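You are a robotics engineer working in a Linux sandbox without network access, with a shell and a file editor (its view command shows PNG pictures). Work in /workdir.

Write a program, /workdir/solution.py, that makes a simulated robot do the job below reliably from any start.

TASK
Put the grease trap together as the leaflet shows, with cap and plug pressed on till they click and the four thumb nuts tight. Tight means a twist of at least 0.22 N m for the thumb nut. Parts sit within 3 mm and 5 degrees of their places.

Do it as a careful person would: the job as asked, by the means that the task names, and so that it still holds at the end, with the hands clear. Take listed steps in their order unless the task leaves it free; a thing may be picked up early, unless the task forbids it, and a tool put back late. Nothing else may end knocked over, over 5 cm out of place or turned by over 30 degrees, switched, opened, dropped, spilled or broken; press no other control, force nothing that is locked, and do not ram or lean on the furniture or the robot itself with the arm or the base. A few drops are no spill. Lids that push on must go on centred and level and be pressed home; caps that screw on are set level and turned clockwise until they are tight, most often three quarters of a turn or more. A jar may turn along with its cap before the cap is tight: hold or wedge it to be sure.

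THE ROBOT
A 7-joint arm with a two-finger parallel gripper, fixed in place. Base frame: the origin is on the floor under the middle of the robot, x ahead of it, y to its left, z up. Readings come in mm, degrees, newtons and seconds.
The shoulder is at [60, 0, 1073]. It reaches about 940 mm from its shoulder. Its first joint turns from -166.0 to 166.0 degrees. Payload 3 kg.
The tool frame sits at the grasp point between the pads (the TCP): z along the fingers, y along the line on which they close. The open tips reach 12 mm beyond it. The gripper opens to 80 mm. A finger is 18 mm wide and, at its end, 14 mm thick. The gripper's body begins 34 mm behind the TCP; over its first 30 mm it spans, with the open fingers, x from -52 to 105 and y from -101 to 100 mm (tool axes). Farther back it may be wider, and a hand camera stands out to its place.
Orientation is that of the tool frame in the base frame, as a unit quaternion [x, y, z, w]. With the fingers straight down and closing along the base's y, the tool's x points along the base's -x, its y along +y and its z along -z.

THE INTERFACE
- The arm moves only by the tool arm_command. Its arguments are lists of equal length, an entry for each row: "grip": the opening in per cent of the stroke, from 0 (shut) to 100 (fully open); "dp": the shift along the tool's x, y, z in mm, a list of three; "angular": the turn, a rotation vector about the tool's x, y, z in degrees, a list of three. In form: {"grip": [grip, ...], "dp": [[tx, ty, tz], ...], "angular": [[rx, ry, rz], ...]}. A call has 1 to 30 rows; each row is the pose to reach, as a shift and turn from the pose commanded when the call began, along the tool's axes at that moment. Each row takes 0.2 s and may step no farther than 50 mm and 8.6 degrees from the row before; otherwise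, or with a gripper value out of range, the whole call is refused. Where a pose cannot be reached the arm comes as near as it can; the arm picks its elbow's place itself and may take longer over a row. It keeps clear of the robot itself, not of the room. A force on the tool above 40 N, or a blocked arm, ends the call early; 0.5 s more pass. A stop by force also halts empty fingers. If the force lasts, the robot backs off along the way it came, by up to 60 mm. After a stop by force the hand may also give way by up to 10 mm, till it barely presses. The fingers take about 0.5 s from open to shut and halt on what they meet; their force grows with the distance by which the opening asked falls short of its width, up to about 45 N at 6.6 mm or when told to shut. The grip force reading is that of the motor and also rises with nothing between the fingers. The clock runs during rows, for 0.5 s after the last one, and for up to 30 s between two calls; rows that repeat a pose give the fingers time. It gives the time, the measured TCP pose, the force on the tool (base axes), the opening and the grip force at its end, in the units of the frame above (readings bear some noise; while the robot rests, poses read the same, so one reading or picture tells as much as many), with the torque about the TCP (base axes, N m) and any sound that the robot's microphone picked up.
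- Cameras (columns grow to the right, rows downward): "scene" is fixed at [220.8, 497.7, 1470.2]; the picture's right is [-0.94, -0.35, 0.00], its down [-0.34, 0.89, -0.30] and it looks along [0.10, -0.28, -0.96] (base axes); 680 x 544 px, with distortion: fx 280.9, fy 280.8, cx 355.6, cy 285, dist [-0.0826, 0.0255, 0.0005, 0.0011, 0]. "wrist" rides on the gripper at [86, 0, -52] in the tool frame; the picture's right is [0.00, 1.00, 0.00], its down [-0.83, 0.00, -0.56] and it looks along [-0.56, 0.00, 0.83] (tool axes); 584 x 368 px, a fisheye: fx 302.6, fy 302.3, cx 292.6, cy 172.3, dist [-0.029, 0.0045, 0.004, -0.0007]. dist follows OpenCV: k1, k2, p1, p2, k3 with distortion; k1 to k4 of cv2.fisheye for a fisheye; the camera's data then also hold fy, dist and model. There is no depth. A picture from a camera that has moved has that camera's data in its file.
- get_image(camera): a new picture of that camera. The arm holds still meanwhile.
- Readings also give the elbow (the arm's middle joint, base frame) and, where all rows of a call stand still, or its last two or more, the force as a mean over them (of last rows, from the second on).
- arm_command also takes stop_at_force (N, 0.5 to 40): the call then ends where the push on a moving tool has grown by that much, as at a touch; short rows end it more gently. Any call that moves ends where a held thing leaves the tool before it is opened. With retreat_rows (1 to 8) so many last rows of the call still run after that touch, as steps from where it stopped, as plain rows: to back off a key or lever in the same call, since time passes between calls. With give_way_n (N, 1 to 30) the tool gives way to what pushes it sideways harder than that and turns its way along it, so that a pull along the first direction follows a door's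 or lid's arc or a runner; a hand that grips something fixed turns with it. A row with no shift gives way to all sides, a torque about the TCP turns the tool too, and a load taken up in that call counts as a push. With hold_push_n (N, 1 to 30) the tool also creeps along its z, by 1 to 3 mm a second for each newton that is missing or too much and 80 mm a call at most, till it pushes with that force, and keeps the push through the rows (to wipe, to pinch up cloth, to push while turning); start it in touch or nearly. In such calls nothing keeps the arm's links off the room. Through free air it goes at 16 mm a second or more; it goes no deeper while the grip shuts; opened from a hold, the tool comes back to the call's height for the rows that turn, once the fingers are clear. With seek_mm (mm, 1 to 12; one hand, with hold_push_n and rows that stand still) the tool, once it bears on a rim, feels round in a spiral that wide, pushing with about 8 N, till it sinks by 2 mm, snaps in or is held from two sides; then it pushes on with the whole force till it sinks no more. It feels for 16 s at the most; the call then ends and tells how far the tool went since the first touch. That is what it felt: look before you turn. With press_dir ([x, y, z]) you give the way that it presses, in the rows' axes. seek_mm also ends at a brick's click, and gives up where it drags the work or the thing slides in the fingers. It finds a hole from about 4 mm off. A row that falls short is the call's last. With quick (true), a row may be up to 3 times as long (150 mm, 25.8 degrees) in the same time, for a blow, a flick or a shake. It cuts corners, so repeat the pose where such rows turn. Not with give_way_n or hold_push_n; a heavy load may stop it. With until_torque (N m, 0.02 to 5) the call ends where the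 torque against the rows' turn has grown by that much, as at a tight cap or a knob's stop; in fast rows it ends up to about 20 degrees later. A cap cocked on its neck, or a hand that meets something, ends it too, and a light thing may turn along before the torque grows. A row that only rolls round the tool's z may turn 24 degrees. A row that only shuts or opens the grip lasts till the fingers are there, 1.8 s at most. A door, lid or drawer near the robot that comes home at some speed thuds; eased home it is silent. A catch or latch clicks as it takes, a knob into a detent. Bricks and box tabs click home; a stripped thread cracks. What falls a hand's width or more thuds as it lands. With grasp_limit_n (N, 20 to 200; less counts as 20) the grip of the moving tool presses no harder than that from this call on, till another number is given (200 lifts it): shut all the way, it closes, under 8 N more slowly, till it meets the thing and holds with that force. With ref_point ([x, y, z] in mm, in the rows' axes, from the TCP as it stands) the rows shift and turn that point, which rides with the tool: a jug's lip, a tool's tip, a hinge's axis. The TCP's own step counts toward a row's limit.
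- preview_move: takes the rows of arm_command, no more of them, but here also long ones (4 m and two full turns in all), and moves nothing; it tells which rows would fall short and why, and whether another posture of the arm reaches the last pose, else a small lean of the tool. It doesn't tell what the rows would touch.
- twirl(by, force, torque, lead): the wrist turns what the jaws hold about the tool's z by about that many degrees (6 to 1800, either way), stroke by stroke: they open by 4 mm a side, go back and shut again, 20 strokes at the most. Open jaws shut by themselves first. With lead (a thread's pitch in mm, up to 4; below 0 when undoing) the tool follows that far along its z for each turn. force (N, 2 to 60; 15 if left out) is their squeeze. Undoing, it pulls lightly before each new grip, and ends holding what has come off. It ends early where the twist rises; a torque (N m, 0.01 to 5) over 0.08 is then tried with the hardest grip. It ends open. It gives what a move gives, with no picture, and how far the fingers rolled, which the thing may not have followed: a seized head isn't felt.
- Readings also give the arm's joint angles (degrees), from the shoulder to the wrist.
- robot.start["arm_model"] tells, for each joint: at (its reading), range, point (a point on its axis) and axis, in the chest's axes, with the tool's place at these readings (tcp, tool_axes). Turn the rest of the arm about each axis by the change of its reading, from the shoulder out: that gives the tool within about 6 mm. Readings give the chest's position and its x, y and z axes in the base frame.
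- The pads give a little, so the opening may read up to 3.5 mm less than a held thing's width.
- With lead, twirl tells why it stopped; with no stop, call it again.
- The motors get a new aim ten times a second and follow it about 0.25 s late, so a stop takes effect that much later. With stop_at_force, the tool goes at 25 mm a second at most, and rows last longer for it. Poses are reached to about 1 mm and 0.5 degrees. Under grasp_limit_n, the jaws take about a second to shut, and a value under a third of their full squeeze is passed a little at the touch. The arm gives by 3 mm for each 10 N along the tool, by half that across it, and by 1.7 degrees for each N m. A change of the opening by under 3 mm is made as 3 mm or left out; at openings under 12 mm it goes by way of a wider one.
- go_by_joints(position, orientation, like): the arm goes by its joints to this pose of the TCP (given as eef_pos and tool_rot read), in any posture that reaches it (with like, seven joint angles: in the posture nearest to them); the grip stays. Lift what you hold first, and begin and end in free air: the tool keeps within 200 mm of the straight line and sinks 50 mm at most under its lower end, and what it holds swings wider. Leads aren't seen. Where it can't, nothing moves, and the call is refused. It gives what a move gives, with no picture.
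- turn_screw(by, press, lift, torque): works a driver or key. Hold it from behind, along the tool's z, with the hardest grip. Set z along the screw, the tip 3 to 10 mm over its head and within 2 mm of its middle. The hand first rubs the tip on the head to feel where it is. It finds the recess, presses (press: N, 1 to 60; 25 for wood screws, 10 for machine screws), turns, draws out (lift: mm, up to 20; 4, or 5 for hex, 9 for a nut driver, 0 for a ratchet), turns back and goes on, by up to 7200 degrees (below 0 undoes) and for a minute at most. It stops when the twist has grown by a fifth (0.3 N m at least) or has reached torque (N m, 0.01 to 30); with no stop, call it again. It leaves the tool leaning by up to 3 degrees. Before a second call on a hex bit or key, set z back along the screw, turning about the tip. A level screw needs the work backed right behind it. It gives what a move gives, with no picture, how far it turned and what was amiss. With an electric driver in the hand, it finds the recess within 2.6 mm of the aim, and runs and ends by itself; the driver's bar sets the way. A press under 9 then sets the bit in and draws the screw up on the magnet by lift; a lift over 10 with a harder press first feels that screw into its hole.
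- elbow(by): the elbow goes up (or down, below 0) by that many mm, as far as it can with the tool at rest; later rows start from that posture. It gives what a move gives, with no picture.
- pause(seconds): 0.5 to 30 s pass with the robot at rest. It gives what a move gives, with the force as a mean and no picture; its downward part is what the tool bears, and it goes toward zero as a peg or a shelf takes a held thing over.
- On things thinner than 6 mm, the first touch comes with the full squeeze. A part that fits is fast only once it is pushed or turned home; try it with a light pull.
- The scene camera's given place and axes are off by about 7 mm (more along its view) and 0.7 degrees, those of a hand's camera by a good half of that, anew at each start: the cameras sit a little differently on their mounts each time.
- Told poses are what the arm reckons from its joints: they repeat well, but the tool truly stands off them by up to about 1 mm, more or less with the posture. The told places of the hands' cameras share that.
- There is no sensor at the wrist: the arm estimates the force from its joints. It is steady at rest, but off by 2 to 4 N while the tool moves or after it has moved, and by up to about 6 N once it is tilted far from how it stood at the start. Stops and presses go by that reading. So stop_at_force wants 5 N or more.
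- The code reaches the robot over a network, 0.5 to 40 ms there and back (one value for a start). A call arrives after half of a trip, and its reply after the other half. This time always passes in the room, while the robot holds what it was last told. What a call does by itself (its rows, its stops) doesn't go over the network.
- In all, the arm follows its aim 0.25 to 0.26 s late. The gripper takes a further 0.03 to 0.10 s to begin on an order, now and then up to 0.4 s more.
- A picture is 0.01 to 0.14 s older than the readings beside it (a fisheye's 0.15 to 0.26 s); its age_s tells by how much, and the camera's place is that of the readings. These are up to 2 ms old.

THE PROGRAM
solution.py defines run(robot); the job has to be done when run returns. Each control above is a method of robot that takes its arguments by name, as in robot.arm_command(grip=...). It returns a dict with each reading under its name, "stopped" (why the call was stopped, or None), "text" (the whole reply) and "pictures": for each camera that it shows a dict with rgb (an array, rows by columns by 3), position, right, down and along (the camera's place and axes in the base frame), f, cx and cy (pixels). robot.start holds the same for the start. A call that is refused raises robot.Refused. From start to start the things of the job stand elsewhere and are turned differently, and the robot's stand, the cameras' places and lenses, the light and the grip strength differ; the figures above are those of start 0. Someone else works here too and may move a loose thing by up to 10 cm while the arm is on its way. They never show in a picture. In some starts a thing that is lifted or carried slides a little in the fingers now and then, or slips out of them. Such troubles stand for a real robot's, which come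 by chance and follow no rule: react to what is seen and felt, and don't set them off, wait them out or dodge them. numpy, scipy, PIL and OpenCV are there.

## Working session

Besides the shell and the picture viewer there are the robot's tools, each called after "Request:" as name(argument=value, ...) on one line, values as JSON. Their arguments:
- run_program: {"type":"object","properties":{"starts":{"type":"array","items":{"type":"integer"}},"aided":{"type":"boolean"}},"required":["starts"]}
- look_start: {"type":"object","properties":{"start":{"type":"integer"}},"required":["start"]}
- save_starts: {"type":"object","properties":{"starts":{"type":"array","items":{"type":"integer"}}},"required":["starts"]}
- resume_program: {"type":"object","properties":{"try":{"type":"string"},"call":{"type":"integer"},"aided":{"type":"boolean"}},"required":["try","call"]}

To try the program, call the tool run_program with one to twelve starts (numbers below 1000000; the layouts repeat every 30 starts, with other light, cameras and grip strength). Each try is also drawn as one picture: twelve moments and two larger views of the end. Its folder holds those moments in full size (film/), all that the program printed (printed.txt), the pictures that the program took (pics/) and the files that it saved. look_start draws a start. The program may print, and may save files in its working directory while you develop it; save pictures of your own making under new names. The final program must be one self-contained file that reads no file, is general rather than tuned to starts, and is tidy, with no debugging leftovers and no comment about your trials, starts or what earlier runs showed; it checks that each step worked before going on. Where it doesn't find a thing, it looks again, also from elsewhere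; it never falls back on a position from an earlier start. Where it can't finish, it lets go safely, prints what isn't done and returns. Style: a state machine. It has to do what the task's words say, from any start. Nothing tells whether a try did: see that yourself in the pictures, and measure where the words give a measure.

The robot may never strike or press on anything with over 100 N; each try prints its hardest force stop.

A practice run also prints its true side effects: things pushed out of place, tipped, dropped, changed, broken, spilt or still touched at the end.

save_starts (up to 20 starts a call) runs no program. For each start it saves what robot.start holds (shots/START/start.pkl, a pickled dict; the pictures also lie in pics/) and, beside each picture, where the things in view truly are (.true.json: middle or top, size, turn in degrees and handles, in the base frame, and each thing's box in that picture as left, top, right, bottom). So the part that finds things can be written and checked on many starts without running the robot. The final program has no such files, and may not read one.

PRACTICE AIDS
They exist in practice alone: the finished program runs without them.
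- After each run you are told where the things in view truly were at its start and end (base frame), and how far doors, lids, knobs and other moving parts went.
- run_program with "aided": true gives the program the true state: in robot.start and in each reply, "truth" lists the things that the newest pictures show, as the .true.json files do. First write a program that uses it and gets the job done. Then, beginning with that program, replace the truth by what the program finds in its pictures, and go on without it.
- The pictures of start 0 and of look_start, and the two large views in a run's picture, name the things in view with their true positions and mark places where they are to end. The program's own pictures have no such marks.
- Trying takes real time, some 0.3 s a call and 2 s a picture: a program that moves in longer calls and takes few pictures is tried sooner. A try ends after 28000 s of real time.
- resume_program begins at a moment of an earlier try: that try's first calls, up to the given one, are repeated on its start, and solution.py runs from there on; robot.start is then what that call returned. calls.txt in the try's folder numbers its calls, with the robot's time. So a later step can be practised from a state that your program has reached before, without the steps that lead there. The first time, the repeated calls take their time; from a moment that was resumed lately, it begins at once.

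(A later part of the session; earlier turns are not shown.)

```bash
cd /workdir && cat src/f_job.py
```

```text
# ---------------------------------------------------------------- the job

AWKWARD = 8.0                # a washer that would cost more to take is towed to a better place first


class Stuck(Exception):
    """The job can't be taken any further."""


def viewpoints(point, height, back):
    """Poses from which the hand's camera has a point in view, each from another side."""
    poses = []
    for spin in (0, 90, -60, 45, 135, -30, 180):
        ahead = yawed(azimuth(point) + spin)[:, 0]
        pose = drawn_in((at_height(point - back * ahead, height), hand_axes(bearing(ahead))), WRIST_FAR - 10)
        if in_reach(pose) and apart(pose[0], SHOULDER) > 280 and (point - pose[0]) @ ahead > back - 40:
            poses.append(pose)
    return poses or [from_polar([azimuth(point), 300, height, 180, 0, 0])]


class Job:
    """A state machine: each state is a method that does its share and returns the next state."""

    def __init__(self, robot):
        self.robot, self.arm, self.bench = robot, Arm(robot), Bench()
        self.mount = np.zeros(6)
        self.steps = []              # what is still to do
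        self.tries = Counter()
        self.views = []              # the pictures in which the trap, and later the part at hand, was measured
        self.grasp = None
        self.held = None             # the part's pose in the tool's frame, while it is in the hand
        self.yaws = None             # the held part's turns about its seat

    def run(self):
        state = self.survey
        try:
            while state:
                state = self.advance(state)
        except (Stuck, self.robot.Refused) as trouble:
            self.give_up(trouble)

    def advance(self, state):
        try:
            return state()
        except Slipped:
            return self.lost

    @property
    def step(self):
        return self.steps[0]

    @property
    def kind(self):
        return self.steps[0].kind

    def attempt(self, what, limit):
        """Counts the attempts at something within the present step, up to a limit."""
        key = what, *self.steps[:1]
        self.tries[key] += 1
        if self.tries[key] > limit:
            raise Stuck(f"{limit} attempts to {what} have failed")
        return self.tries[key]

    # ---- moving and looking

    def safe_height(self):
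        return OVER_ALL + max(15.0, np.linalg.norm(self.held[0]) if self.held else 0.0)

    def travel(self, pose, exactly=True):
        """Goes to a pose, passing over all that stands on the bench."""
        for extra in (0, 0, 50):
            stopped = self.arm.travel(pose, self.safe_height() + extra)
            if (stopped or not self.held) and self.arm.straighten(self.safe_height() + 55):
                stopped = self.arm.travel(pose, self.safe_height() + extra)
            if not stopped or (stopped == SHORT and not exactly):
                return
        raise Stuck("the arm's way is blocked")

    def look(self):
        picture = self.robot.get_image(camera="wrist")["pictures"]["wrist"]
        return View(picture, self.arm.pose[0], self.arm.opening, self.mount)

    def look_at(self, point, variant=0, height=1040.0, back=70.0):
        poses = viewpoints(point, max(height, self.safe_height()), back)
        poses = [pose for pose in poses if not self.bench.hides(carry(pose, CAMERA_PLACE), point)] or poses
        self.travel(poses[variant % len(poses)], exactly=False)
        return self.hide_held(self.look())

    def hide_held(self, view):
        if self.held:
            view.hide(carry(compose(view.tool, self.held), corners(*self.kind.extent + [[-3], [3]])))
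        return view

    def track_trap(self, view):
        """Corrects the trap's pose from a picture; False if that doesn't show it where it was."""
        edges, rise = (rim_edges, 0.0) if self.bench.wanted(LID) else (lid_edges, LID_Z)
        fit = Fit([view], edges, shifted(self.bench.trap, UP * rise), (2, 2, 0, 0, 0, 0.7), (5, 3, 2))
        if fit.support > 0.6 and fit.shown > 0.12:
            self.bench.trap = shifted(fit.pose, -UP * rise)
            return True
        return False

    def locate_trap(self):
        """Looks at the trap from above, and follows it if it has been moved."""
        for variant in range(6):
            old = self.bench.trap
            view = self.look_at(old[0], variant, 1060.0 + 40 * (variant > 0))
            kind, z = (TRAP, TABLE) if self.bench.wanted(LID) else (LID, TABLE + LID_Z)
            for (place, axes), score in sightings(kind, view, z, 0.0 if self.steps else 6.0):
                if score > 0.6 and apart(place, old[0]) < 170:
                    self.bench.trap = standing(*place[:2], wrap(bearing(axes[:, 0]), bearing(old[1][:, 0]) - 90, 180))
                    if not self.steps:
                        return
                    break
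            if self.track_trap(view) and apart(self.bench.trap[0], old[0]) < 5:
                return
        raise Stuck("the trap isn't to be seen")

    def measure(self, thing):
        """Looks at a loose thing from two sides; False if it isn't there."""
        self.views = [self.look_at(thing.middle, 2 * thing.visits + side) for side in (0, 1)]
        for view in self.views:
            self.bench.note(view)
        return thing.confirm(self.views) and thing in self.bench.things

    def measure_held(self, view):
        """Corrects the part's pose in the hand from a picture; False if it has slid too far to tell."""
        expected = compose(view.tool, self.held)
        if self.kind in (CAP, PLUG, WASHER, NUT):
            fit = Fit([view], hub_edges if self.kind is NUT else self.kind.edges, expected, (3, 1, 0, 0, 0, 0), (8, 5, 2.5))
            return fit.support > 0.35 and apart(fit.pose[0], expected[0]) < 3.0
        freedom = (4, 4, 4, 3, 3, 3) if self.kind is LID or self.grasp.roll else (4, 1, 4, 1, 4, 1)
        for tip, sag in [(t, s) for s in (0, 6) for t in (0, 4, -4, 9, -9)]:
            guess = compose(view.tool, compose((np.array([0.0, 0.0, sag]), turn([0, tip, 0])), self.held))
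            fit = Fit([view], self.kind.edges, guess, freedom, (10, 6, 4, 2.5))
            if fit.support > 0.68:
                self.held = compose(inverse(view.tool), fit.pose)
                return True
        return False

    def shows_seated(self, view, step):
        target = step.target(self.bench.trap)
        fit = fit_part(step.kind, [view], target, 1.0, 3.0)
        return fit.support > (0.3 if step.kind in PLATES else 0.48) and np.linalg.norm(fit.pose[0] - target[0]) < 3.5

    def in_place(self, step):
        """Whether a picture from one of several sides shows a step's part on its seat."""
        for variant in range(3):
            view = self.look_at(step.target(self.bench.trap)[0], variant, 1010.0, 30.0)
            if step.kind is not LID and not self.track_trap(view):
                self.locate_trap()
            elif self.shows_seated(view, step):
                return True
        return False

    def over_seat(self):
        return compose(self.arm.pose, self.held)[0][2] - TABLE - self.step.seat[2]

    def let_go(self):
        self.arm.least_opening, self.held, self.yaws = 0.0, None, None
        self.arm.send([self.arm.pose])
        self.arm.grip(self.kind.width + JAW_PLAY)

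    def withdraw(self, grasp):
        self.arm.along([pose for pose in grasp.way_out() if pose[0][2] > self.arm.aim[0][2]] or [self.arm.aim], 20)

    # ---- states: getting to know the bench

    def survey(self):
        stations = [(a, 370) for a in (100, 70, 40, 10, -20)] + [(a, 600) for a in (-10, 20, 50, 80)]
        for angle, radius in 2 * stations:
            self.travel(from_polar([angle, radius, 1080, 0, 0, 0]), exactly=False)
            self.views.append(self.look())
            if len(self.views) >= 5:
                seen = [sighting for view in self.views[-5:] for sighting in sightings(TRAP, view, TABLE, 6.0)]
                pose, score = max(seen, key=lambda sighting: sighting[1], default=(None, 0.0))
                if score > 0.65:
                    self.bench.trap = standing(*pose[0][:2], bearing(pose[1][:, 0]))
                    return self.calibrate
        raise Stuck("the trap wasn't found")

    def calibrate(self):
        """Finds the camera's error and the trap's pose together, from views all round the empty trap."""
        self.attempt("measure the trap", 4)
        centre, views = self.bench.trap[0], []
        for spin, back, height in ((90, 60, 1060), (-90, 60, 1060), (0, 60, 1060), (0, 0, 965)):
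            ahead = yawed(azimuth(centre) + spin)[:, 0]
            pose = at_height(centre - back * ahead, height), hand_axes(bearing(ahead))
            self.travel(drawn_in(pose, WRIST_FAR - 4), exactly=False)
            views.append(self.look())
        rough = Fit(views, rim_edges, self.bench.trap, (9, 9, 0, 0, 0, 3), (14, 9, 6, 4, 3), np.zeros(6))
        ends = [spun(rough.pose, angle) for angle in (0, 180)]
        socket = ring(20.7, [SOCKET[2]], SOCKET)
        blue = [np.mean([np.nan_to_num(view.read("is blue", carry(end, socket)[None])) for view in views]) for end in ends]
        fit = Fit(views, empty_trap_edges, ends[np.argmax(blue)], (9, 9, 0, 0, 0, 3), (10, 6, 4, 3, 2), np.zeros(6))
        if np.ptp(blue) < 0.15 or min(map(fit.support_in, views)) < 0.5:
            self.locate_trap()
            return self.calibrate
        self.mount, self.bench.trap = fit.change[6:], fit.pose
        for view in self.views + views[:3]:
            view.remount(self.mount)
            self.bench.note(view)
        self.steps = leaflet(self.bench.trap)
        return self.find

    def search(self):
        """Looks over the bench, place by place, till a new part of the wanted kind shows, upright or not."""
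        bench, variant = self.bench, self.attempt("search for it", 3) - 1
        bench.astray.add(self.kind)
        places = [from_polar([azimuth(bench.trap[0]) + a, r, TABLE, 0, 0, 0])[0] for r in (400, 620, 800) for a in (-50, -25, 0, 22, 44)]
        places += list(carry(bench.trap, [(0, 0, LID_Z), (210, 0, 0), (-210, 0, 0), (0, 160, 0), (0, -160, 0)]))
        while places:
            places.sort(key=lambda place: apart(place, self.arm.pose[0]))
            bench.note(self.look_at(places.pop(0), variant))
            if any(thing.belief > SURE and not thing.visits for thing in bench.ranked(self.kind)):
                return self.find
        for thing in bench.things:
            thing.visits = 0
        return self.find

    def gather(self):
        """While the pipe is still loose: has it tow out any washer that lies too far behind the trap for the hand."""
        bench = self.bench
        if self.attempt("gather the washers", 4) == 1:
            for side in (-100, 100):
                bench.note(self.look_at(bench.trap[0] + yawed(azimuth(bench.trap[0])) @ [180, side, 0]))
        for washer in bench.found(WASHER) if self.tries["gather the washers", self.step] < 4 else []:
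            far = apart(washer.middle, SHOULDER) > 760
            if far and self.measure(washer) and awkwardness(bench, washer) > AWKWARD:
                self.steps.insert(0, Step(PIPE, tuple(carry(inverse(bench.trap), washer.pose[0] + 3 * UP)), tows=washer))
                break
        return self.bring if self.held else self.find

    # ---- states: fetching a part

    def find(self):
        """Picks one of the wanted parts, those on the lid first and fallen ones last, and plans how to take it."""
        fresh = [thing for thing in self.bench.ranked(self.kind) if thing.visits < 4]
        things = [thing for thing in fresh[:self.bench.wanted(self.kind)] if thing.belief > SURE]
        if not things and (not fresh or self.attempt("follow a faint sighting", 18) % 6 == 1):
            return self.search
        self.attempt("find it", 30)
        things = [t for t in things if t.level >= ON_LID] or [t for t in things if not t.fallen] or things or fresh[:1]
        choice = plan_grasp(self.step, self.bench, things) if len(things) > 1 else None
        thing = choice.thing if choice else things[0]
        self.grasp = plan_grasp(self.step, self.bench, [thing]) if self.measure(thing) else None
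        return self.approach if self.grasp else self.find

    def approach(self):
        """Goes down to just over the part, and looks whether it is still there."""
        thing, way = self.grasp.thing, self.grasp.way_out(HOVER)
        self.arm.gap = self.kind.width + JAW_PLAY
        self.travel(way[-1], exactly=False)
        if self.arm.along(way[::-1], 12, stop_at_force=12):
            return self.back_off
        view, play = self.look(), float(tilt(thing.pose) > 0.1)
        fit = fit_part(self.kind, [view] + (self.views if self.kind in PLATES else []), thing.pose, 5.0, 2 * play, 5 * play)
        if fit.support_in(view) < 0.5 or apart(fit.pose[0], thing.pose[0]) > 7:
            return self.back_off
        thing.pose = fit.pose
        return self.take

    def take(self):
        arm, grasp, kind = self.arm, self.grasp, self.kind
        way, skew = grasp.way_out(0.0, HOVER), np.sin(np.radians(grasp.roll))
        if arm.along(way[::-1], 4, stop_at_force=10):
            return self.back_off
        arm.grip(0.0)
        if not max(kind.width - 5, kind.width / 2) < arm.opening < kind.width + 2.5 + 25 * abs(skew):
            self.let_go()
            return self.back_off
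        arm.least_opening, arm.sounds = kind.width / 2, ""
        place, axes = grasp.held()
        self.held = place - (arm.pose[0] - way[0][0]) @ way[0][1] * [1, 0, 1], axes
        self.bench.taken(grasp.thing)
        # Jaws that lean sideways tilt a plate; the hand yields by as much, so that its stand stays where it is.
        give = -kind.hold * skew * (kind in PLATES) * at_height(way[0][1][:, 1], 0.0)
        way, rest = ([drawn_in(shifted(pose, give)) for pose in part] for part in (way, grasp.way_out(HOVER)))
        stopped = arm.along(way, 8) or arm.along(rest, 25)
        return self.set_down if grasp.aside or stopped not in (None, SHORT) else self.bring

    def back_off(self):
        self.grasp.thing.failed.append(self.grasp.pose())
        self.bench.astray.add(self.kind)
        self.withdraw(self.grasp)
        return self.find

    def set_down(self):
        """Stands the part on the bench, to take it afresh."""
        self.stand_on_bench()
        self.attempt("get a good hold of it", 8)
        self.locate_trap()
        return self.find

    def stand_on_bench(self):
        arm, kind, plan = self.arm, self.kind, plan_set_down(self.bench, self.grasp)
        if kind.period:
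            way = [compose(pose, compose(plan.held(), inverse(self.held))) for pose in plan.way_out()]
        else:
            lowest = carry(compose(plan.pose(), self.held), kind.body)[:, 2].min()
            way = [shifted(pose, UP * (plan.thing.level - lowest)) for pose in plan.way_out()]
        way = [drawn_in(pose) for pose in way]
        if arm.aim[0][2] > way[-1][0][2] - 5 or apart(arm.aim[0], way[0][0]) > 100:
            self.travel(way[-1], exactly=False)
        way = [pose for pose in way[::-1] if pose[0][2] <= arm.aim[0][2] + 1] or [arm.aim]
        if not arm.along(way[:-2] or [arm.aim], 12, stop_at_force=10):
            arm.along(way[-2:] + [shifted(way[-1], -UP * 4)], 3, stop_at_force=7)
        middle = middle_of(kind, compose(arm.pose, self.held))
        self.let_go()
        self.bench.things.append(Thing(kind, plan.thing.pose if kind.period else standing(*middle[:2], z=plan.thing.level), 1.5))
        self.withdraw(plan)

    def lost(self):
        """The part has slipped out of the fingers: it may have fallen onto its seat, or onto the bench."""
        where = self.arm.pose[0]
        self.let_go()
        self.attempt("keep hold of it", 5)
        self.bench.astray.add(self.kind)
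        if apart(where, self.grasp.thing.pose[0]) < 90:
            self.withdraw(self.grasp)
        if apart(where, self.step.target(self.bench.trap)[0]) < 70:
            return self.retake if self.step.early or self.step.tows else self.check
        self.bench.note(self.look_at(at_height(where, TABLE)))
        return self.find

    def retake(self):
        """Takes hold again of a part that has stopped short of its place; if it isn't there, it has fallen off."""
        self.attempt("fit it", 4)
        step, bench = self.step, self.bench
        target = step.target(bench.trap)
        self.views = [self.look_at(target[0], side, 1040.0, 30.0) for side in (0, 1)]
        fits = [fit_part(step.kind, self.views, shifted(target, UP * over), 6.0, 6.0, 5.0) for over in np.arange(0, step.hover, 11)]
        fit = best_of(fits)
        bench.astray.add(step.kind)
        for view in self.views:
            bench.note(view)
        if fit.support < 0.55:
            return self.find
        bench.things.append(Thing(step.kind, fit.pose, 1.5))
        self.grasp = plan_grasp(step, bench, bench.things[-1:])
        return self.approach if self.grasp else self.find

    # ---- states: fitting a part

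    def hand(self, over):
        return hand_at(self.step, self.bench.trap, self.held, self.yaws[0], over)

    def can_place(self):
        cost, self.yaws = plan_placing(self.step, self.bench, self.held, None if self.yaws is None else self.yaws[0])
        return cost < 100

    def bring(self):
        """Holds the part over its seat, and looks at how it sits in the hand and where the trap is."""
        if not self.can_place():
            return self.set_down
        self.travel(drawn_in(self.hand(self.step.hover)))
        view = self.look()
        may_retake = self.kind not in PLATES and self.tries["get a good hold of it", self.step] < 4
        if not self.measure_held(view) and may_retake:
            return self.set_down
        if self.kind is not LID and not self.step.tows and not self.track_trap(self.hide_held(view)):
            self.locate_trap()
        if self.kind is NUT and not (self.shows_seated(view, self.washer_step()) or self.in_place(self.washer_step())):
            return self.step_back
        if not self.can_place():
            return self.set_down
        hover = drawn_in(self.hand(self.step.hover))
        if apart(hover[0], self.arm.aim[0]) > 12 or angle_between(hover, self.arm.aim) > 8:
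            self.travel(hover)
        self.arm.line(hover, 4)
        return self.tow if self.step.tows else self.insert

    def washer_step(self):
        return next(step for step in self.bench.done if step.kind is WASHER and step.seat[:2] == self.step.seat[:2])

    def step_back(self):
        """The washer has left the nut's stud: puts the nut down, to fit the washer again first."""
        self.stand_on_bench()
        self.attempt("keep its washer on the stud", 3)
        self.steps.insert(0, self.washer_step())
        self.bench.done.remove(self.step)
        self.bench.astray.add(WASHER)
        self.bench.note(self.look_at(self.step.target(self.bench.trap)[0]))
        return self.find

    def tow(self):
        """Feels the pipe down over the washer, and draws that along."""
        arm, washer, start = self.arm, self.step.tows, self.hand(0.0)
        route = plan_towing(self.bench, washer, start, self.held)
        arm.line(shifted(start, UP * 14), 12, stop_at_force=10)
        for offset in [0 * UP] + [yawed(angle + 18 * r)[:, 0] * r for r in (1.8, 3.4) for angle in range(0, 360, 60)]:
            arm.along([shifted(start, offset + UP * 11), shifted(start, offset - UP)], 2, stop_at_force=6)
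            if self.over_seat() < 2.5:
                arm.along([shifted(pose, offset) for pose in route], 8, stop_at_force=12)
                washer.pose = standing(*compose(arm.pose, self.held)[0][:2])
                break
            arm.line(shifted(arm.aim, UP * 5), 3)
        arm.line(drawn_in(shifted(arm.aim, UP * 30)), 8)
        self.steps.pop(0)
        self.yaws = None
        return self.gather

    def seated(self):
        """Whether the held part is down; a plate that has slid in the fingers gets there sooner than expected."""
        play = 22.0 if self.kind in PLATES else {NUT: 1.6, CAP: 3.0, PLUG: 3.0}.get(self.kind, 5.0)
        return self.over_seat() < self.step.early + play

    def push_down(self, force):
        if not self.seated():
            self.arm.line(shifted(self.arm.aim, UP * (self.step.early - 4 - self.over_seat())), 3, stop_at_force=force)

    def insert(self):
        step, arm = self.step, self.arm
        arm.along([self.hand(step.hover - 10), self.hand(step.early - 4)], 3, stop_at_force=8)
        self.push_down(8)
        if not self.seated():
            arm.send([arm.aim] * 5, hold_push_n=8, seek_mm=4, press_dir=(-UP @ arm.aim[1]).tolist())
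            self.push_down(6)
        if self.kind in PLATES and not self.seated() and self.over_seat() < 105:
            arm.grip(self.kind.width + JAW_PLAY)    # a plate that is askew in its guides comes straight when it is let go
            arm.grip(0.0)
            self.push_down(8)
        if self.kind is NUT:
            return self.screw if 4.5 < self.over_seat() < 11.5 else self.draw_out
        return self.release if self.seated() else self.draw_out

    def draw_out(self):
        self.arm.line(drawn_in(shifted(self.arm.aim, UP * (self.step.hover - self.over_seat()))), 8)
        count = self.attempt("seat it", 6)
        if self.kind is LID or (self.kind not in PLATES and count % 2 == 0):
            return self.set_down
        self.locate_trap()
        return self.bring

    def release(self):
        self.let_go()
        self.arm.line(drawn_in(shifted(self.arm.aim, UP * 30)), 10)
        return self.press if self.kind in PRESSED else self.check

    def press(self):
        """Pushes the part home with the finger tips, harder each time; a cap or a plug has to click."""
        arm, gap = self.arm, 14.0 if self.kind is PIPE else 0.0
        home = plan_press(self.step, self.bench, gap)
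        above = drawn_in(shifted(home, UP * (self.step.early + 10)))
        pushes = (lambda: arm.along([shifted(home, -UP * 14)], 1.2, stop_at_force=30),
                  lambda: arm.send([arm.aim] * 15, hold_push_n=30),
                  lambda: arm.send([shifted(home, -UP * 18)] * 2))
        arm.gap = gap
        self.travel(above)
        for push in pushes:
            arm.along([shifted(home, UP * (self.step.early + 3))], 4, stop_at_force=10)
            push()
            down = arm.pose[0][2] - home[0][2] < 2.5
            arm.line(above, 8)
            if down and (self.kind is PIPE or "snap" in arm.sounds or "click" in arm.sounds):
                return self.check
        return self.retake

    def screw(self):
        place, axes = self.step.target(self.bench.trap)
        nut = Thread(self.arm, self.held, bearing(axes[:, 0]) + self.yaws, place[2])
        felt = nut.stroke()
        on_thread = self.over_seat() < 9.4
        while on_thread and not (felt and nut.proves_tight()):
            if nut.turned > FULL_RUN + 700:
                self.let_go()
                raise Stuck("it won't come tight")
            felt = nut.stroke()
        if on_thread and nut.turned > FREE_RUN - 400:
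            return self.release
        nut.undo()
        return self.draw_out

    def check(self):
        if not self.in_place(self.step):
            return self.retake
        self.bench.done.append(self.steps.pop(0))
        for thing in self.bench.things:
            thing.visits = 0
        return self.finish if not self.steps else self.gather if self.kind is PIPE else self.find

    def finish(self):
        self.clear_hand()
        print("The grease trap is together.")

    def clear_hand(self):
        self.arm.line(drawn_in(shifted(self.arm.aim, UP * max(1080 - self.arm.aim[0][2], 0.0))), 30)

    def give_up(self, trouble):
        try:
            if self.held:
                self.stand_on_bench()
            self.clear_hand()
        except (Stuck, Slipped, self.robot.Refused):
            self.arm.grip(STROKE)
        left = [step.kind.name for step in self.steps if not step.tows] or ["all parts"]
        print(f"Not finished ({left[0]}: {trouble}). Not fitted: {', '.join(left)}.")


def run(robot):
    Job(robot).run()
```

```bash
cd /workdir && cat src/c_find.py; cat dev/dlog.py
```

```text
# ---------------------------------------------------------------- what the things look like
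# Each thing has its frame in the middle of its foot, x along its length. The trap's and the lid's x point to OUT.

RIM_X, RIM_Y, RIM_Z = 134.6, 79.65, 152.5
FLOOR_Z, LEDGE_Z, STUD_Z = 8.0, 66.0, 176.0
SOCKET = np.array([99.2, 0.0, 38.0])
STUDS = [(x, y) for x in (-80.0, 80.0) for y in (-98.0, 98.0)]
LID_Z, LID_TOP, PLUG_X = 152.0, 5.0, -88.0
LID_X, LID_Y, ON_LID = 139.1, 111.1, TABLE + LID_Z + LID_TOP


def rim_edges(eye):
    return frame_edges((0, 0, RIM_Z), RIM_X, RIM_Y, "light", "ridge", margin=6.0)


def empty_trap_edges(eye):
    crossing = SOCKET + (eye - SOCKET) * (RIM_Z - SOCKET[2]) / (eye[2] - SOCKET[2])
    if abs(crossing[0]) > RIM_X - 20 or abs(crossing[1]) > RIM_Y - 20:
        return rim_edges(eye)
    return rim_edges(eye) + [arc_edge(SOCKET, 22.9, "blue", middle=bearing(SOCKET - eye), span=170, count=20),
                             arc_edge(SOCKET, 18.6, "blue", middle=bearing(eye - SOCKET), span=150, count=16, hole=True)]


def lid_edges(eye):
    edges = frame_edges((0, 0, LID_TOP), LID_X, LID_Y, "light", "jumps", margin=14.0, spacing=7.0)
    edges += [arc_edge((x * 127.1, y * 99.1, LID_TOP), 12.0, "light", "jumps", middle=bearing((x, y)), span=90, count=4)
              for x in (-1, 1) for y in (-1, 1)]
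    edges += frame_edges((-118.2, -45, LID_TOP), 15.0, 9.2, "red", margin=1.0, spacing=3.0)
    edges += frame_edges((112.0, -45, LID_TOP), 18.0, 9.2, "blue", margin=1.0, spacing=3.0)
    return edges


def bare_lid_edges(eye):
    holes = [arc_edge((x, y, LID_TOP), 4.5, "dark", count=10) for x, y in STUDS]
    return lid_edges(eye) + holes + [arc_edge((PLUG_X, 0, LID_TOP), 12.4, "dark", count=14)]


def plate_edges(eye, colour):
    edges = block_edges(eye, (-77.2, -2.1, 22.0), (77.2, 2.1, 139.0), colour, spacing=6.0)
    if abs(eye[1]) < 8 and abs(eye[0]) > 79:
        end = np.sign(eye[0])
        edges += [line_edge((77.2 * end, -1, 0), (77.2 * end, 1, 0), (end, 0, -1), colour, weight=3.0),
                  line_edge((77 * end, -1, 139), (77 * end, 1, 139), (end, 0, 1), colour, "jumps", 2.0)]
    return edges


def basket_edges(eye):
    return (frame_edges((0, 0, 51.0), 73.0, 35.4, "light", "ridge", 0.5, margin=4.0)
            + block_edges(eye, (-24.4, -5.6, 54.2), (24.4, 5.6, 77.4), "red", spacing=2.5))


def pipe_edges(eye):
    edges = turned_edges(eye, [Drum(0.0, 118.0, 18.0, "light")], "jumps")
    for z, way in ((0.0, -1), (118.0, 1)):
        if way * unit(eye - UP * z)[2] > 0.5:
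            edges += [arc_edge(UP * z, 18.0, "light", middle=bearing(eye), span=180, count=14),
                      arc_edge(UP * z, 14.45, "light", count=28, hole=True)]
    return edges


def washer_edges(eye):
    return (turned_edges(eye, [Drum(0.0, 9.0, 13.1, "light")], "jumps")
            + [arc_edge((0, 0, 9), 4.4, "light", count=12, hole=True),
               arc_edge((0, 0, 9), 12.8, "light", middle=bearing(eye), span=130, count=10)])


def hub_edges(eye):
    """The brass hub under a nut's knob, which shows against any background while the nut is held."""
    return [arc_edge((0, 0, 0), 8.2, "yellow", middle=bearing(eye), span=150, count=20)]


# ---------------------------------------------------------------- spotting things in a picture


def from_above(view, name, z, fineness=190):
    """The signal on a level, as seen from straight above: the picture, its points, and their spacing."""
    height = view.eye[2] - z
    step = max(1.0, height / fineness)
    middle = view.eye + unit(at_height(view.axes[:, 2], 0.0)) * 0.6 * height
    line = np.arange(-1.25 * height, 1.25 * height, step)
    points = np.stack(np.broadcast_arrays(middle[0] + line[None], middle[1] + line[:, None], z), -1)
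    return view.read(name, points).astype(np.float32), points, step


def peaks(score, least, spacing, count):
    tops = np.argwhere((score >= cv2.dilate(score, np.ones((spacing, spacing)))) & (score > least))
    return sorted(map(tuple, tops), key=lambda at: -score[at])[:count]


def spot_rings(view, z, signal, rings):
    """Places on a level that look like these rings, given as (outer radius, value), with the likeness."""
    image, points, step = from_above(view, signal, z)
    shown = np.isfinite(image).astype(np.float32)
    image = {"light": np.log(np.abs(image) + 12), "black": image / 80}.get(signal, image)
    image = np.nan_to_num(image - np.nanmean(image))
    half = int(rings[-1][0] / step)
    radius = np.hypot(*np.mgrid[-half:half + 1, -half:half + 1]) * step
    window = (radius <= rings[-1][0]).astype(np.float32)
    window /= window.sum()
    pattern = np.select([radius <= outer for outer, _ in rings], [value for _, value in rings]).astype(np.float32)
    share = cv2.filter2D(shown, -1, window)

    def mean(picture, kernel=1.0):
        return cv2.filter2D(picture, -1, kernel * window) / np.maximum(share, 0.1)

    level, model = mean(image), mean(shown, pattern)
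    spread = (np.abs(mean(image ** 2) - level ** 2) + 0.05 ** 2) * (np.abs(mean(shown, pattern ** 2) - model ** 2) + 1e-4)
    score = (mean(image, pattern) - level * model) / np.sqrt(spread) * np.clip(5 * share - 3.3, 0, 1)
    return [(standing(*points[at][:2]), float(score[at])) for at in peaks(score, 0.42, half | 1, 14)]


def patches(view, colour, z):
    """The outlines of the patches of a colour, laid on a level."""
    mask = ((view.signal("is " + colour) > 0.5) & (view.clear > 0)).astype(np.uint8)
    outlines = [c[:, 0] for c in cv2.findContours(mask, cv2.RETR_EXTERNAL, cv2.CHAIN_APPROX_NONE)[0] if len(c) > 12]
    return [view.on_level(c, z)[:, :2].astype(np.float32) for c in outlines if view.rays(c)[:, 2].max() < -0.25]


def sides(outline, tolerance):
    corner = cv2.approxPolyDP(cv2.convexHull(outline), tolerance, True)[:, 0].astype(float)
    return sorted(zip(corner, np.roll(corner, 1, 0)), key=lambda side: -apart(*side))


def spot_plate(view, z, colour):
    guesses = []
    for outline in patches(view, colour, z + 139):
        for a, b in [side for side in sides(outline, 3.5) if 125 < apart(*side) < 300][:4]:
            for end, way in ((a, unit(b - a)), (b, unit(a - b))):
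                guesses.append((standing(*(end + 77 * way), bearing(way)), 1.0))
    return guesses


def spot_basket(view, z):
    return [(standing(*cv2.minAreaRect(outline)[0], bearing(a - b)), 1.0) for outline in patches(view, "red", z + 67)
            if 350 < cv2.contourArea(outline) < 3200 for a, b in sides(outline, 2.0)[:3]]


def spot_lid(view, z):
    red, blue = ([np.array(cv2.minAreaRect(outline)[0]) for outline in patches(view, colour, z + LID_TOP)
                  if 200 < cv2.contourArea(cv2.convexHull(outline)) < 1100] for colour in ("red", "blue"))
    return [(standing(*((a + b) / 2 + yawed(bearing(b - a))[:2, :2] @ [3.1, 45.0]), bearing(b - a)), 1.0)
            for a in red for b in blue if abs(apart(a, b) - 230) < 14]


def best_turned(image, points, step, yaws, rate, count):
    """Rates a picture in each of these turns; the best places, each with its turn."""
    size, found = len(image), []
    for yaw in yaws:
        turning = cv2.getRotationMatrix2D((size / 2, size / 2), yaw, 1.0)
        _, best, _, at = cv2.minMaxLoc(rate(cv2.warpAffine(image, turning, (size, size))))
        column, row = cv2.invertAffineTransform(turning) @ [*at, 1.0]
        found.append((best, standing(*(points[0, 0, :2] + step * np.array([column, row])), yaw)))
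    return [(pose, 1.0) for _, pose in sorted(found, key=lambda f: -f[0])[:count]]


def spot_rim(view, z):
    """The rectangles of the rim's size that have the most thin bright line along their sides."""
    image, points, step = from_above(view, "light", z + RIM_Z, 110)
    shown = cv2.erode(np.isfinite(image).astype(np.uint8), np.ones((7, 7)))
    line = np.clip(cv2.morphologyEx(np.nan_to_num(image), cv2.MORPH_TOPHAT, np.ones((4, 4))) / 14, 0, 1)
    line = np.where(shown, cv2.dilate(line, np.ones((2, 2))), 0.25).astype(np.float32)
    long, short = round(RIM_X / step), round(RIM_Y / step)

    def rate(turned):
        rows, columns = cv2.blur(turned, (2 * long, 1)), cv2.blur(turned, (1, 2 * short))
        return np.roll(rows, short, 0) * np.roll(rows, -short, 0) * np.roll(columns, long, 1) * np.roll(columns, -long, 1)

    return best_turned(line, points, step, np.arange(0.0, 180.0, 1.5), rate, 4)


def spot_lying_pipe(view, z):
    """The bars of the pipe's size that have the clearest edges all round."""
    image, points, step = from_above(view, "light", z + 18, 150)
    long, short = round(59 / step), round(18.5 / step)

    def rate(turned):
        across, along = (np.clip(np.abs(np.nan_to_num(np.gradient(turned, axis=k))) / 5, 0, 1) for k in (0, 1))
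        rows = cv2.dilate(cv2.blur(across * (1 - along), (2 * long, 1)), np.ones((3, 1)))
        columns = cv2.dilate(cv2.blur(along, (1, short)), np.ones((1, 7)))
        return np.roll(rows, short, 0) * np.roll(rows, -short, 0) * np.sqrt(np.roll(columns, long, 1) * np.roll(columns, -long, 1))

    return best_turned(image, points, step, np.arange(0.0, 180.0, 3.0), rate, 8)


# ---------------------------------------------------------------- the kinds of thing


def ring(radius, heights, centre=(0.0, 0.0)):
    angle = np.linspace(0, 2 * np.pi, int(radius) + 3, endpoint=False)
    return np.array([[centre[0] + radius * np.cos(a), centre[1] + radius * np.sin(a), z] for a in angle for z in heights])


def fence(half_x, half_y, heights, centre=(0.0, 0.0)):
    flat = np.vstack([edge.points for edge in frame_edges((*centre, 0), half_x, half_y, "", margin=-2.0, spacing=7.0)])
    return np.vstack([flat + UP * z for z in heights])


@dataclass(eq=False)
class Kind:
    name: str
    edges: object            # its outline, as seen from a place
    spot: object             # guesses of its pose in a picture
    body: np.ndarray         # points on its surface
    period: float            # the turn after which it is the same again; 0 if it is round
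    width: float = 0.0       # between the jaws
    hold: float = 0.0        # the TCP's height over its foot
    floor: float = 2.0       # the height over its foot that the finger tips must stay above
    leeway: float = 0.0      # how far along its length it may be taken off its middle
    foot: float = TABLE      # the height at which it waits
    count: int = 1
    lobes: int = 0
    tilts: tuple = ()        # how it can lie when it has fallen over
    waist: float = 0.0       # the place on its axis at which it is taken then

    def __post_init__(self):
        self.extent = np.array([at_height(self.body.min(0), 0.0), self.body.max(0)])
        self.size, self.height = np.hypot(*self.extent[1, :2]), self.extent[1, 2]


def plate(name, colour):
    return Kind(name, lambda eye: plate_edges(eye, colour), lambda view, z: spot_plate(view, z, colour),
                fence(77, 2, np.linspace(7, 139, 12)), 180, 4.0, 131.0, leeway=45.0, foot=TABLE + 8)


def knob(name, stem, head, likeness, width, hold, floor, count=1):
    """A lobed head on a short stem."""
    rings = [(head.radius, 1), (head.radius + 9, 0)]
    return Kind(name, lambda eye: turned_edges(eye, (head, stem)), lambda view, z: spot_rings(view, z + 18, likeness, rings),
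                np.vstack([ring(width / 2, (head.low, head.top)), ring(stem.radius, [0.0])]), 0, width, hold, floor,
                count=count, lobes=head.lobes, tilts=(55, 90, 180), waist=(head.low + head.top) / 2)


STUD_POINTS = np.vstack([ring(4, (158, 167, STUD_Z), stud) for stud in STUDS])
TRAP = Kind("trap", rim_edges, spot_rim, np.vstack(
    [fence(RIM_X + 1.5, RIM_Y + 1.5, np.linspace(8, 152, 13)), STUD_POINTS]
    + [fence(16, 14, (152,), stud) for stud in STUDS]
    + [fence(14, 27, np.linspace(72, 132, 6), (x, 0)) for x in (-150, 150)]), 180)
SCREEN, WEIR, SCUM = plate("screen plate", "green"), plate("weir plate", "yellow"), plate("scum plate", "blue")
PLATES = SCREEN, WEIR, SCUM
RACK = fence(86, 22, (0, 20))    # the share of the plates' stand that is round one plate
BASKET = Kind("basket", basket_edges, spot_basket,
              np.vstack([fence(74, 37, (15, 27, 39, 51)), fence(24, 6, (66, 78))]), 180, 12.0, 77.0, 56.0, 10.0)
PIPE = Kind("dip pipe", pipe_edges, lambda view, z: spot_rings(view, z + 118, "light", [(14.4, 0), (18, 1), (22, 0)]),
            ring(18, np.linspace(0, 118, 11)), 0, 36.0, 120.0, tilts=(90,), waist=100.0)
CAP = knob("cap", Drum(0, 10, 14, "blue"), Drum(10, 25.5, 19.8, "blue", 12, 1.0), "is blue", 40.0, 29.0, 11.4)
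PLUG = knob("plug", Drum(0, 7.5, 12, "orange"), Drum(7.5, 23.5, 18.8, "orange", 10, 1.2), "is orange", 38.0, 26.0, 9.5)
LID = Kind("lid", bare_lid_edges, spot_lid,
           np.vstack([fence(LID_X, LID_Y, (LID_TOP,)), fence(39, 8, (20, 33))]), 360, 16.0, 23.0, 7.0, 12.0)
WASHER = Kind("washer", washer_edges, lambda view, z: spot_rings(view, z + 9, "light", [(4.4, 0.4), (13, 1), (19, 0)]),
              ring(13, (0, 9)), 0, 26.0, 13.7, 1.7, count=4)
NUT = knob("thumb nut", Drum(0, 13.6, 8.2, "yellow"), Drum(13.6, 26, 17, "black", 6, 3.4), "black", 36.0, 23.0, 2.0, 4)
PRESSED = PIPE, CAP, PLUG
PARTS = [SCREEN, WEIR, SCUM, BASKET, PIPE, CAP, LID, PLUG, WASHER, NUT]


def best_of(fits):
    return max(fits, key=lambda fit: fit.support)


def middle_of(kind, pose):
    return carry(pose, UP * kind.height / 2)


def fit_part(kind, views, guess, shift, rise=0.0, lean=0.0, reaches=(7, 4, 2.5)):
    """The fit near a guess; lobes are tried in two turns."""
    spin = 10.0 if kind.lobes else (shift / 2 if kind.period else 0.0)
    return best_of(Fit(views, kind.edges, spun(guess, angle), (shift, shift, rise, lean, lean, spin), reaches)
                   for angle in ((0, 180 / kind.lobes) if kind.lobes else (0,)))


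def fit_fallen(kind, views, middle, heading, z):
    """The best fit among the ways in which a part can lie on a level, about this middle."""
    rough = []
    for angle in kind.tilts:
        for way in range(0, 360, 45) if kind.lobes and angle < 180 else [0]:
            axes = yawed(heading + way) @ turn([0, angle, 0])
            foot = at_height(middle - axes[:, 2] * kind.height / 2, z - (kind.body @ axes[2]).min())
            rough.append(Fit(views, kind.edges, (foot, axes), (5, 5, 5, 10, 10, 10 * bool(kind.lobes)), (8, 4)))
    return best_of(fit_part(kind, views, fit.pose, 2.0, 2.0, 5.0) for fit in sorted(rough, key=lambda fit: -fit.support)[:3])


def sightings(kind, view, z, slack=0.0, fallen=False):
    """Things of a kind that a picture shows on a level, give or take the slack: (pose, score), the best first."""
    fits = []
    for guess, likeness in kind.spot(view, z):
        if apart(guess[0], SHOULDER) < 1000:
            fit = fit_part(kind, [view], (at_height(guess[0], z), guess[1]), 6.0, slack, slack / 8)
            fits.append((fit, likeness))
            if fallen and kind.lobes and fit.support < 0.7 and likeness > 0.55:
                fits.append((fit_fallen(kind, [view], guess[0], 0.0, z), 0.9 * likeness))
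    for guess, _ in spot_lying_pipe(view, z) if fallen and kind is PIPE else []:
        fits.append((fit_fallen(kind, [view], guess[0], bearing(guess[1][:, 0]), z), 0.8))
    kept = []
    for pose, score in sorted(((fit.pose, fit.support * likeness * min(1.0, fit.shown / 0.7)) for fit, likeness in fits),
                              key=lambda sighting: -sighting[1]):
        middle = middle_of(kind, pose)
        if score > 0.3 and all(apart(middle, middle_of(kind, other)) > (60 if kind.period else 20) for other, _ in kept):
            kept.append((pose, score))
    return kept

# ---- development logging
import pickle,time,sys as _sys,traceback,builtins
np.set_printoptions(precision=1,suppress=True,linewidth=200)
_LOG=open('log.txt','w')
def print(*a): builtins.print(*a,file=_LOG,flush=True)
_KN=('time_s','eef_pos','tool_rot','ft_force','wrist_torque','opening','grasp_force','joint angles','elbow','chest position','chest axes','mean force','stops so far',"joints allow a turn about the tool's z of")
_G=dict(n=0,calls=0,state='',job=None)
_DROPS={}
_read=Arm.read
def _read2(self,o):
    r=_read(self,o); _G['calls']+=1
    ex=[l[:150] for l in o['text'].split('\n') if l.split(':')[0] not in _KN and 'as much as was asked' not in l and not l.startswith('truth')]
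    if ex: print('      >>',o['time_s'],self.pose[0],np.array(o['ft_force']),'open',o['opening'],ex)
    return r
Arm.read=_read2
def _look(self):
    o=self.robot.get_image(camera='wrist'); pic=o['pictures']['wrist']; a=self.arm; _G['n']+=1; _G['calls']+=1
    name=f"v{_G['n']:03d}_{_G['state']}"; P=dict(pic); P['rgb']=cv2.imencode('.png',pic['rgb'])[1]
    pickle.dump(dict(pic=P,p=a.pose[0],quat=a.reply['tool_rot'],opening=a.opening,truth=o.get('truth'),mount=self.mount,trap=self.bench.trap,held=self.held,kind=self.kind.name if self.steps else None,seat=self.step.seat if self.steps else None,
        things=[(t.kind.name,t.pose,t.belief) for t in self.bench.things],vacant=[(t.kind.name,t.pose,t.belief) for t in self.bench.vacant],done=len(self.bench.done),astray=[k.name for k in self.bench.astray]),open(name+'.pkl','wb'))
    print('    look',name,a.pose[0],'spin %.0f'%to_polar(a.pose)[3],'err',a.pose[0]-a.aim[0],'q3',a.reply['joint angles'][2])
    if o.get('truth') and self.held:
        T=[t for t in o['truth'] if self.kind.name.split()[-1] in t['name'] and np.linalg.norm(np.array(t['centre'])-a.pose[0])<100]
        for t in T: print('      truth held',carry(inverse(compose(a.pose,self.held)),t['centre']),t['tilt'],t['name'])
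    if o.get('truth') and self.steps and (self.kind in self.bench.astray or _G['state']=='gather') and not _G['state'] in ('search','bring'):
        for t in o['truth']:
            if ('washer' if _G['state']=='gather' else self.kind.name.split()[-1]) in t['name']: print('      truth',t['name'],t['centre'],'tilt',t['tilt'],'local',carry(inverse(self.bench.trap),t['centre']))
    return View(pic,a.pose[0],a.opening,self.mount)
Job.look=_look
_fit=Fit.__init__
def _fit2(self,*a,**k):
    _fit(self,*a,**k); f=_sys._getframe(1); who=f.f_code.co_name
    if who in ('track_trap','measure_held','calibrate'): print('      fit',who,self.change[:6],'sup %.2f shown %.2f'%(self.support,self.shown),*([self.change[6:].round(2).tolist()] if self.mount is not None else []))
    elif who=='support_in': print('      view sup %.2f'%self.support)
Fit.__init__=_fit2
def _wrapfit(fn):
    def g(*a,**k):
        r=fn(*a,**k); who=_sys._getframe(1).f_code.co_name
        if who not in ('sightings','<genexpr>'): print('     ',fn.__name__,who,r.pose[0],'tilt %.0f'%tilt(r.pose),r.change[:6],'sup %.2f shown %.2f'%(r.support,r.shown))
        return r
    return g
fit_part=_wrapfit(fit_part); fit_fallen=_wrapfit(fit_fallen)
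_note=Bench.note
def _note2(self,view):
    old={id(t):t.belief for t in self.things}; _note(self,view)
    print('      noted',*[f'{t.kind.name.split()[0][:4]}({t.pose[0][0]:.0f},{t.pose[0][1]:.0f}{"F"*t.fallen}{"L"*int(t.level>850)}){t.belief:.2f}' for t in self.things if t.belief!=old.get(id(t)) and max(t.belief,old.get(id(t),0))>.15])
Bench.note=_note2
_swing=Thread.swing
def _swing2(self,angle,step,**o):
    r=_swing(self,angle,step,**o); a=self.arm
    print(f'      load {self.load():.2f} turned {self.turned:.0f} step {step:.0f} t {a.reply["time_s"]} F',np.array(a.reply['ft_force']),'open',a.opening,'d',compose(a.pose,self.held)[0]-self.foot,'da %.1f'%wrap(bearing(compose(a.pose,self.held)[1][:,0])-self.angle)); return r
Thread.swing=_swing2
_SUM=[]
def _drop(self,n):
    how=_DROPS.get(self.kind.name if self.steps else '')
    if how and self.held and n==('insert' if how=='hover' else 'bring'):
        del _DROPS[self.kind.name]; a=self.arm; _SUM.append('FORCED:'+self.kind.name)
        if how=='lid': self.travel((carry(self.bench.trap,(40,-40,225)),a.aim[1]),exactly=False)
        a.grip(self.kind.width+12); a.least_opening=0; a.grip(0.0); return True
def _run(self):
    state=self.survey; t0=time.time()
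    while state:
        try:
            if _drop(self,state.__name__): state=self.lost
            _G['state']=n=state.__name__; a=self.arm
            extra=''
            if n=='approach': g=self.grasp; extra=f"at {g.thing.pose[0]} tilt {tilt(g.thing.pose):.0f} pitch {g.pitch} roll {g.roll} off {g.offset:.0f} slant {g.slant} swerve {g.swerve} aside {g.aside} spin {to_polar(g.pose())[3]:.0f} room {g.room(g.way_out(),self.bench.obstacles(g.thing)):.0f}"
            if n in ('bring','set_down'): extra=f"held {self.held[0]} open {a.opening} F {np.array(a.reply['ft_force'])}"
            if n in ('release','screw','draw_out'): extra=f"over {self.over_seat():.1f} F {np.array(a.reply['ft_force'])} xy {carry(inverse(self.step.target(self.bench.trap)),compose(a.pose,self.held)[0])[:2]}"
            if n=='check': extra=f'sounds {a.sounds}'
            if n=='lost': extra=f'at {a.pose[0]} local {carry(inverse(self.bench.trap),a.pose[0])}'
            if n in ('set_down','lost','draw_out','back_off','search','retake','step_back','tow'): _SUM.append(n+':'+self.kind.name.split()[0])
            print(f"[{a.reply['time_s']:.0f}s c{_G['calls']} {time.time()-t0:.0f}r] {n} {self.kind.name if self.steps else ''} {extra}")
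            state=self.advance(state)
        except Exception as trouble:
            if not isinstance(trouble,Stuck): print(traceback.format_exc())
            self.give_up(trouble); state=None; _SUM.append('STUCK:'+repr(trouble))
            if len(self.steps)>1 and self.kind is not LID and sum('STUCK' in x for x in _SUM)<3:
                if self.step.tows: self.steps.pop(0)
                else:
                    for _ in range(2 if self.kind is PIPE else 1): self.bench.done.append(self.steps.pop(0))
                self.held=self.yaws=None; self.arm.least_opening=0; state=self.find
    builtins.print('SUMMARY',round(time.time()-t0),'r',self.arm.reply['time_s'],'s',' '.join(_SUM),'left',len(self.steps))
    print('SUMMARY',round(time.time()-t0),'r',self.arm.reply['time_s'],'s',' '.join(_SUM),'left',len(self.steps))
Job.run=_run
```

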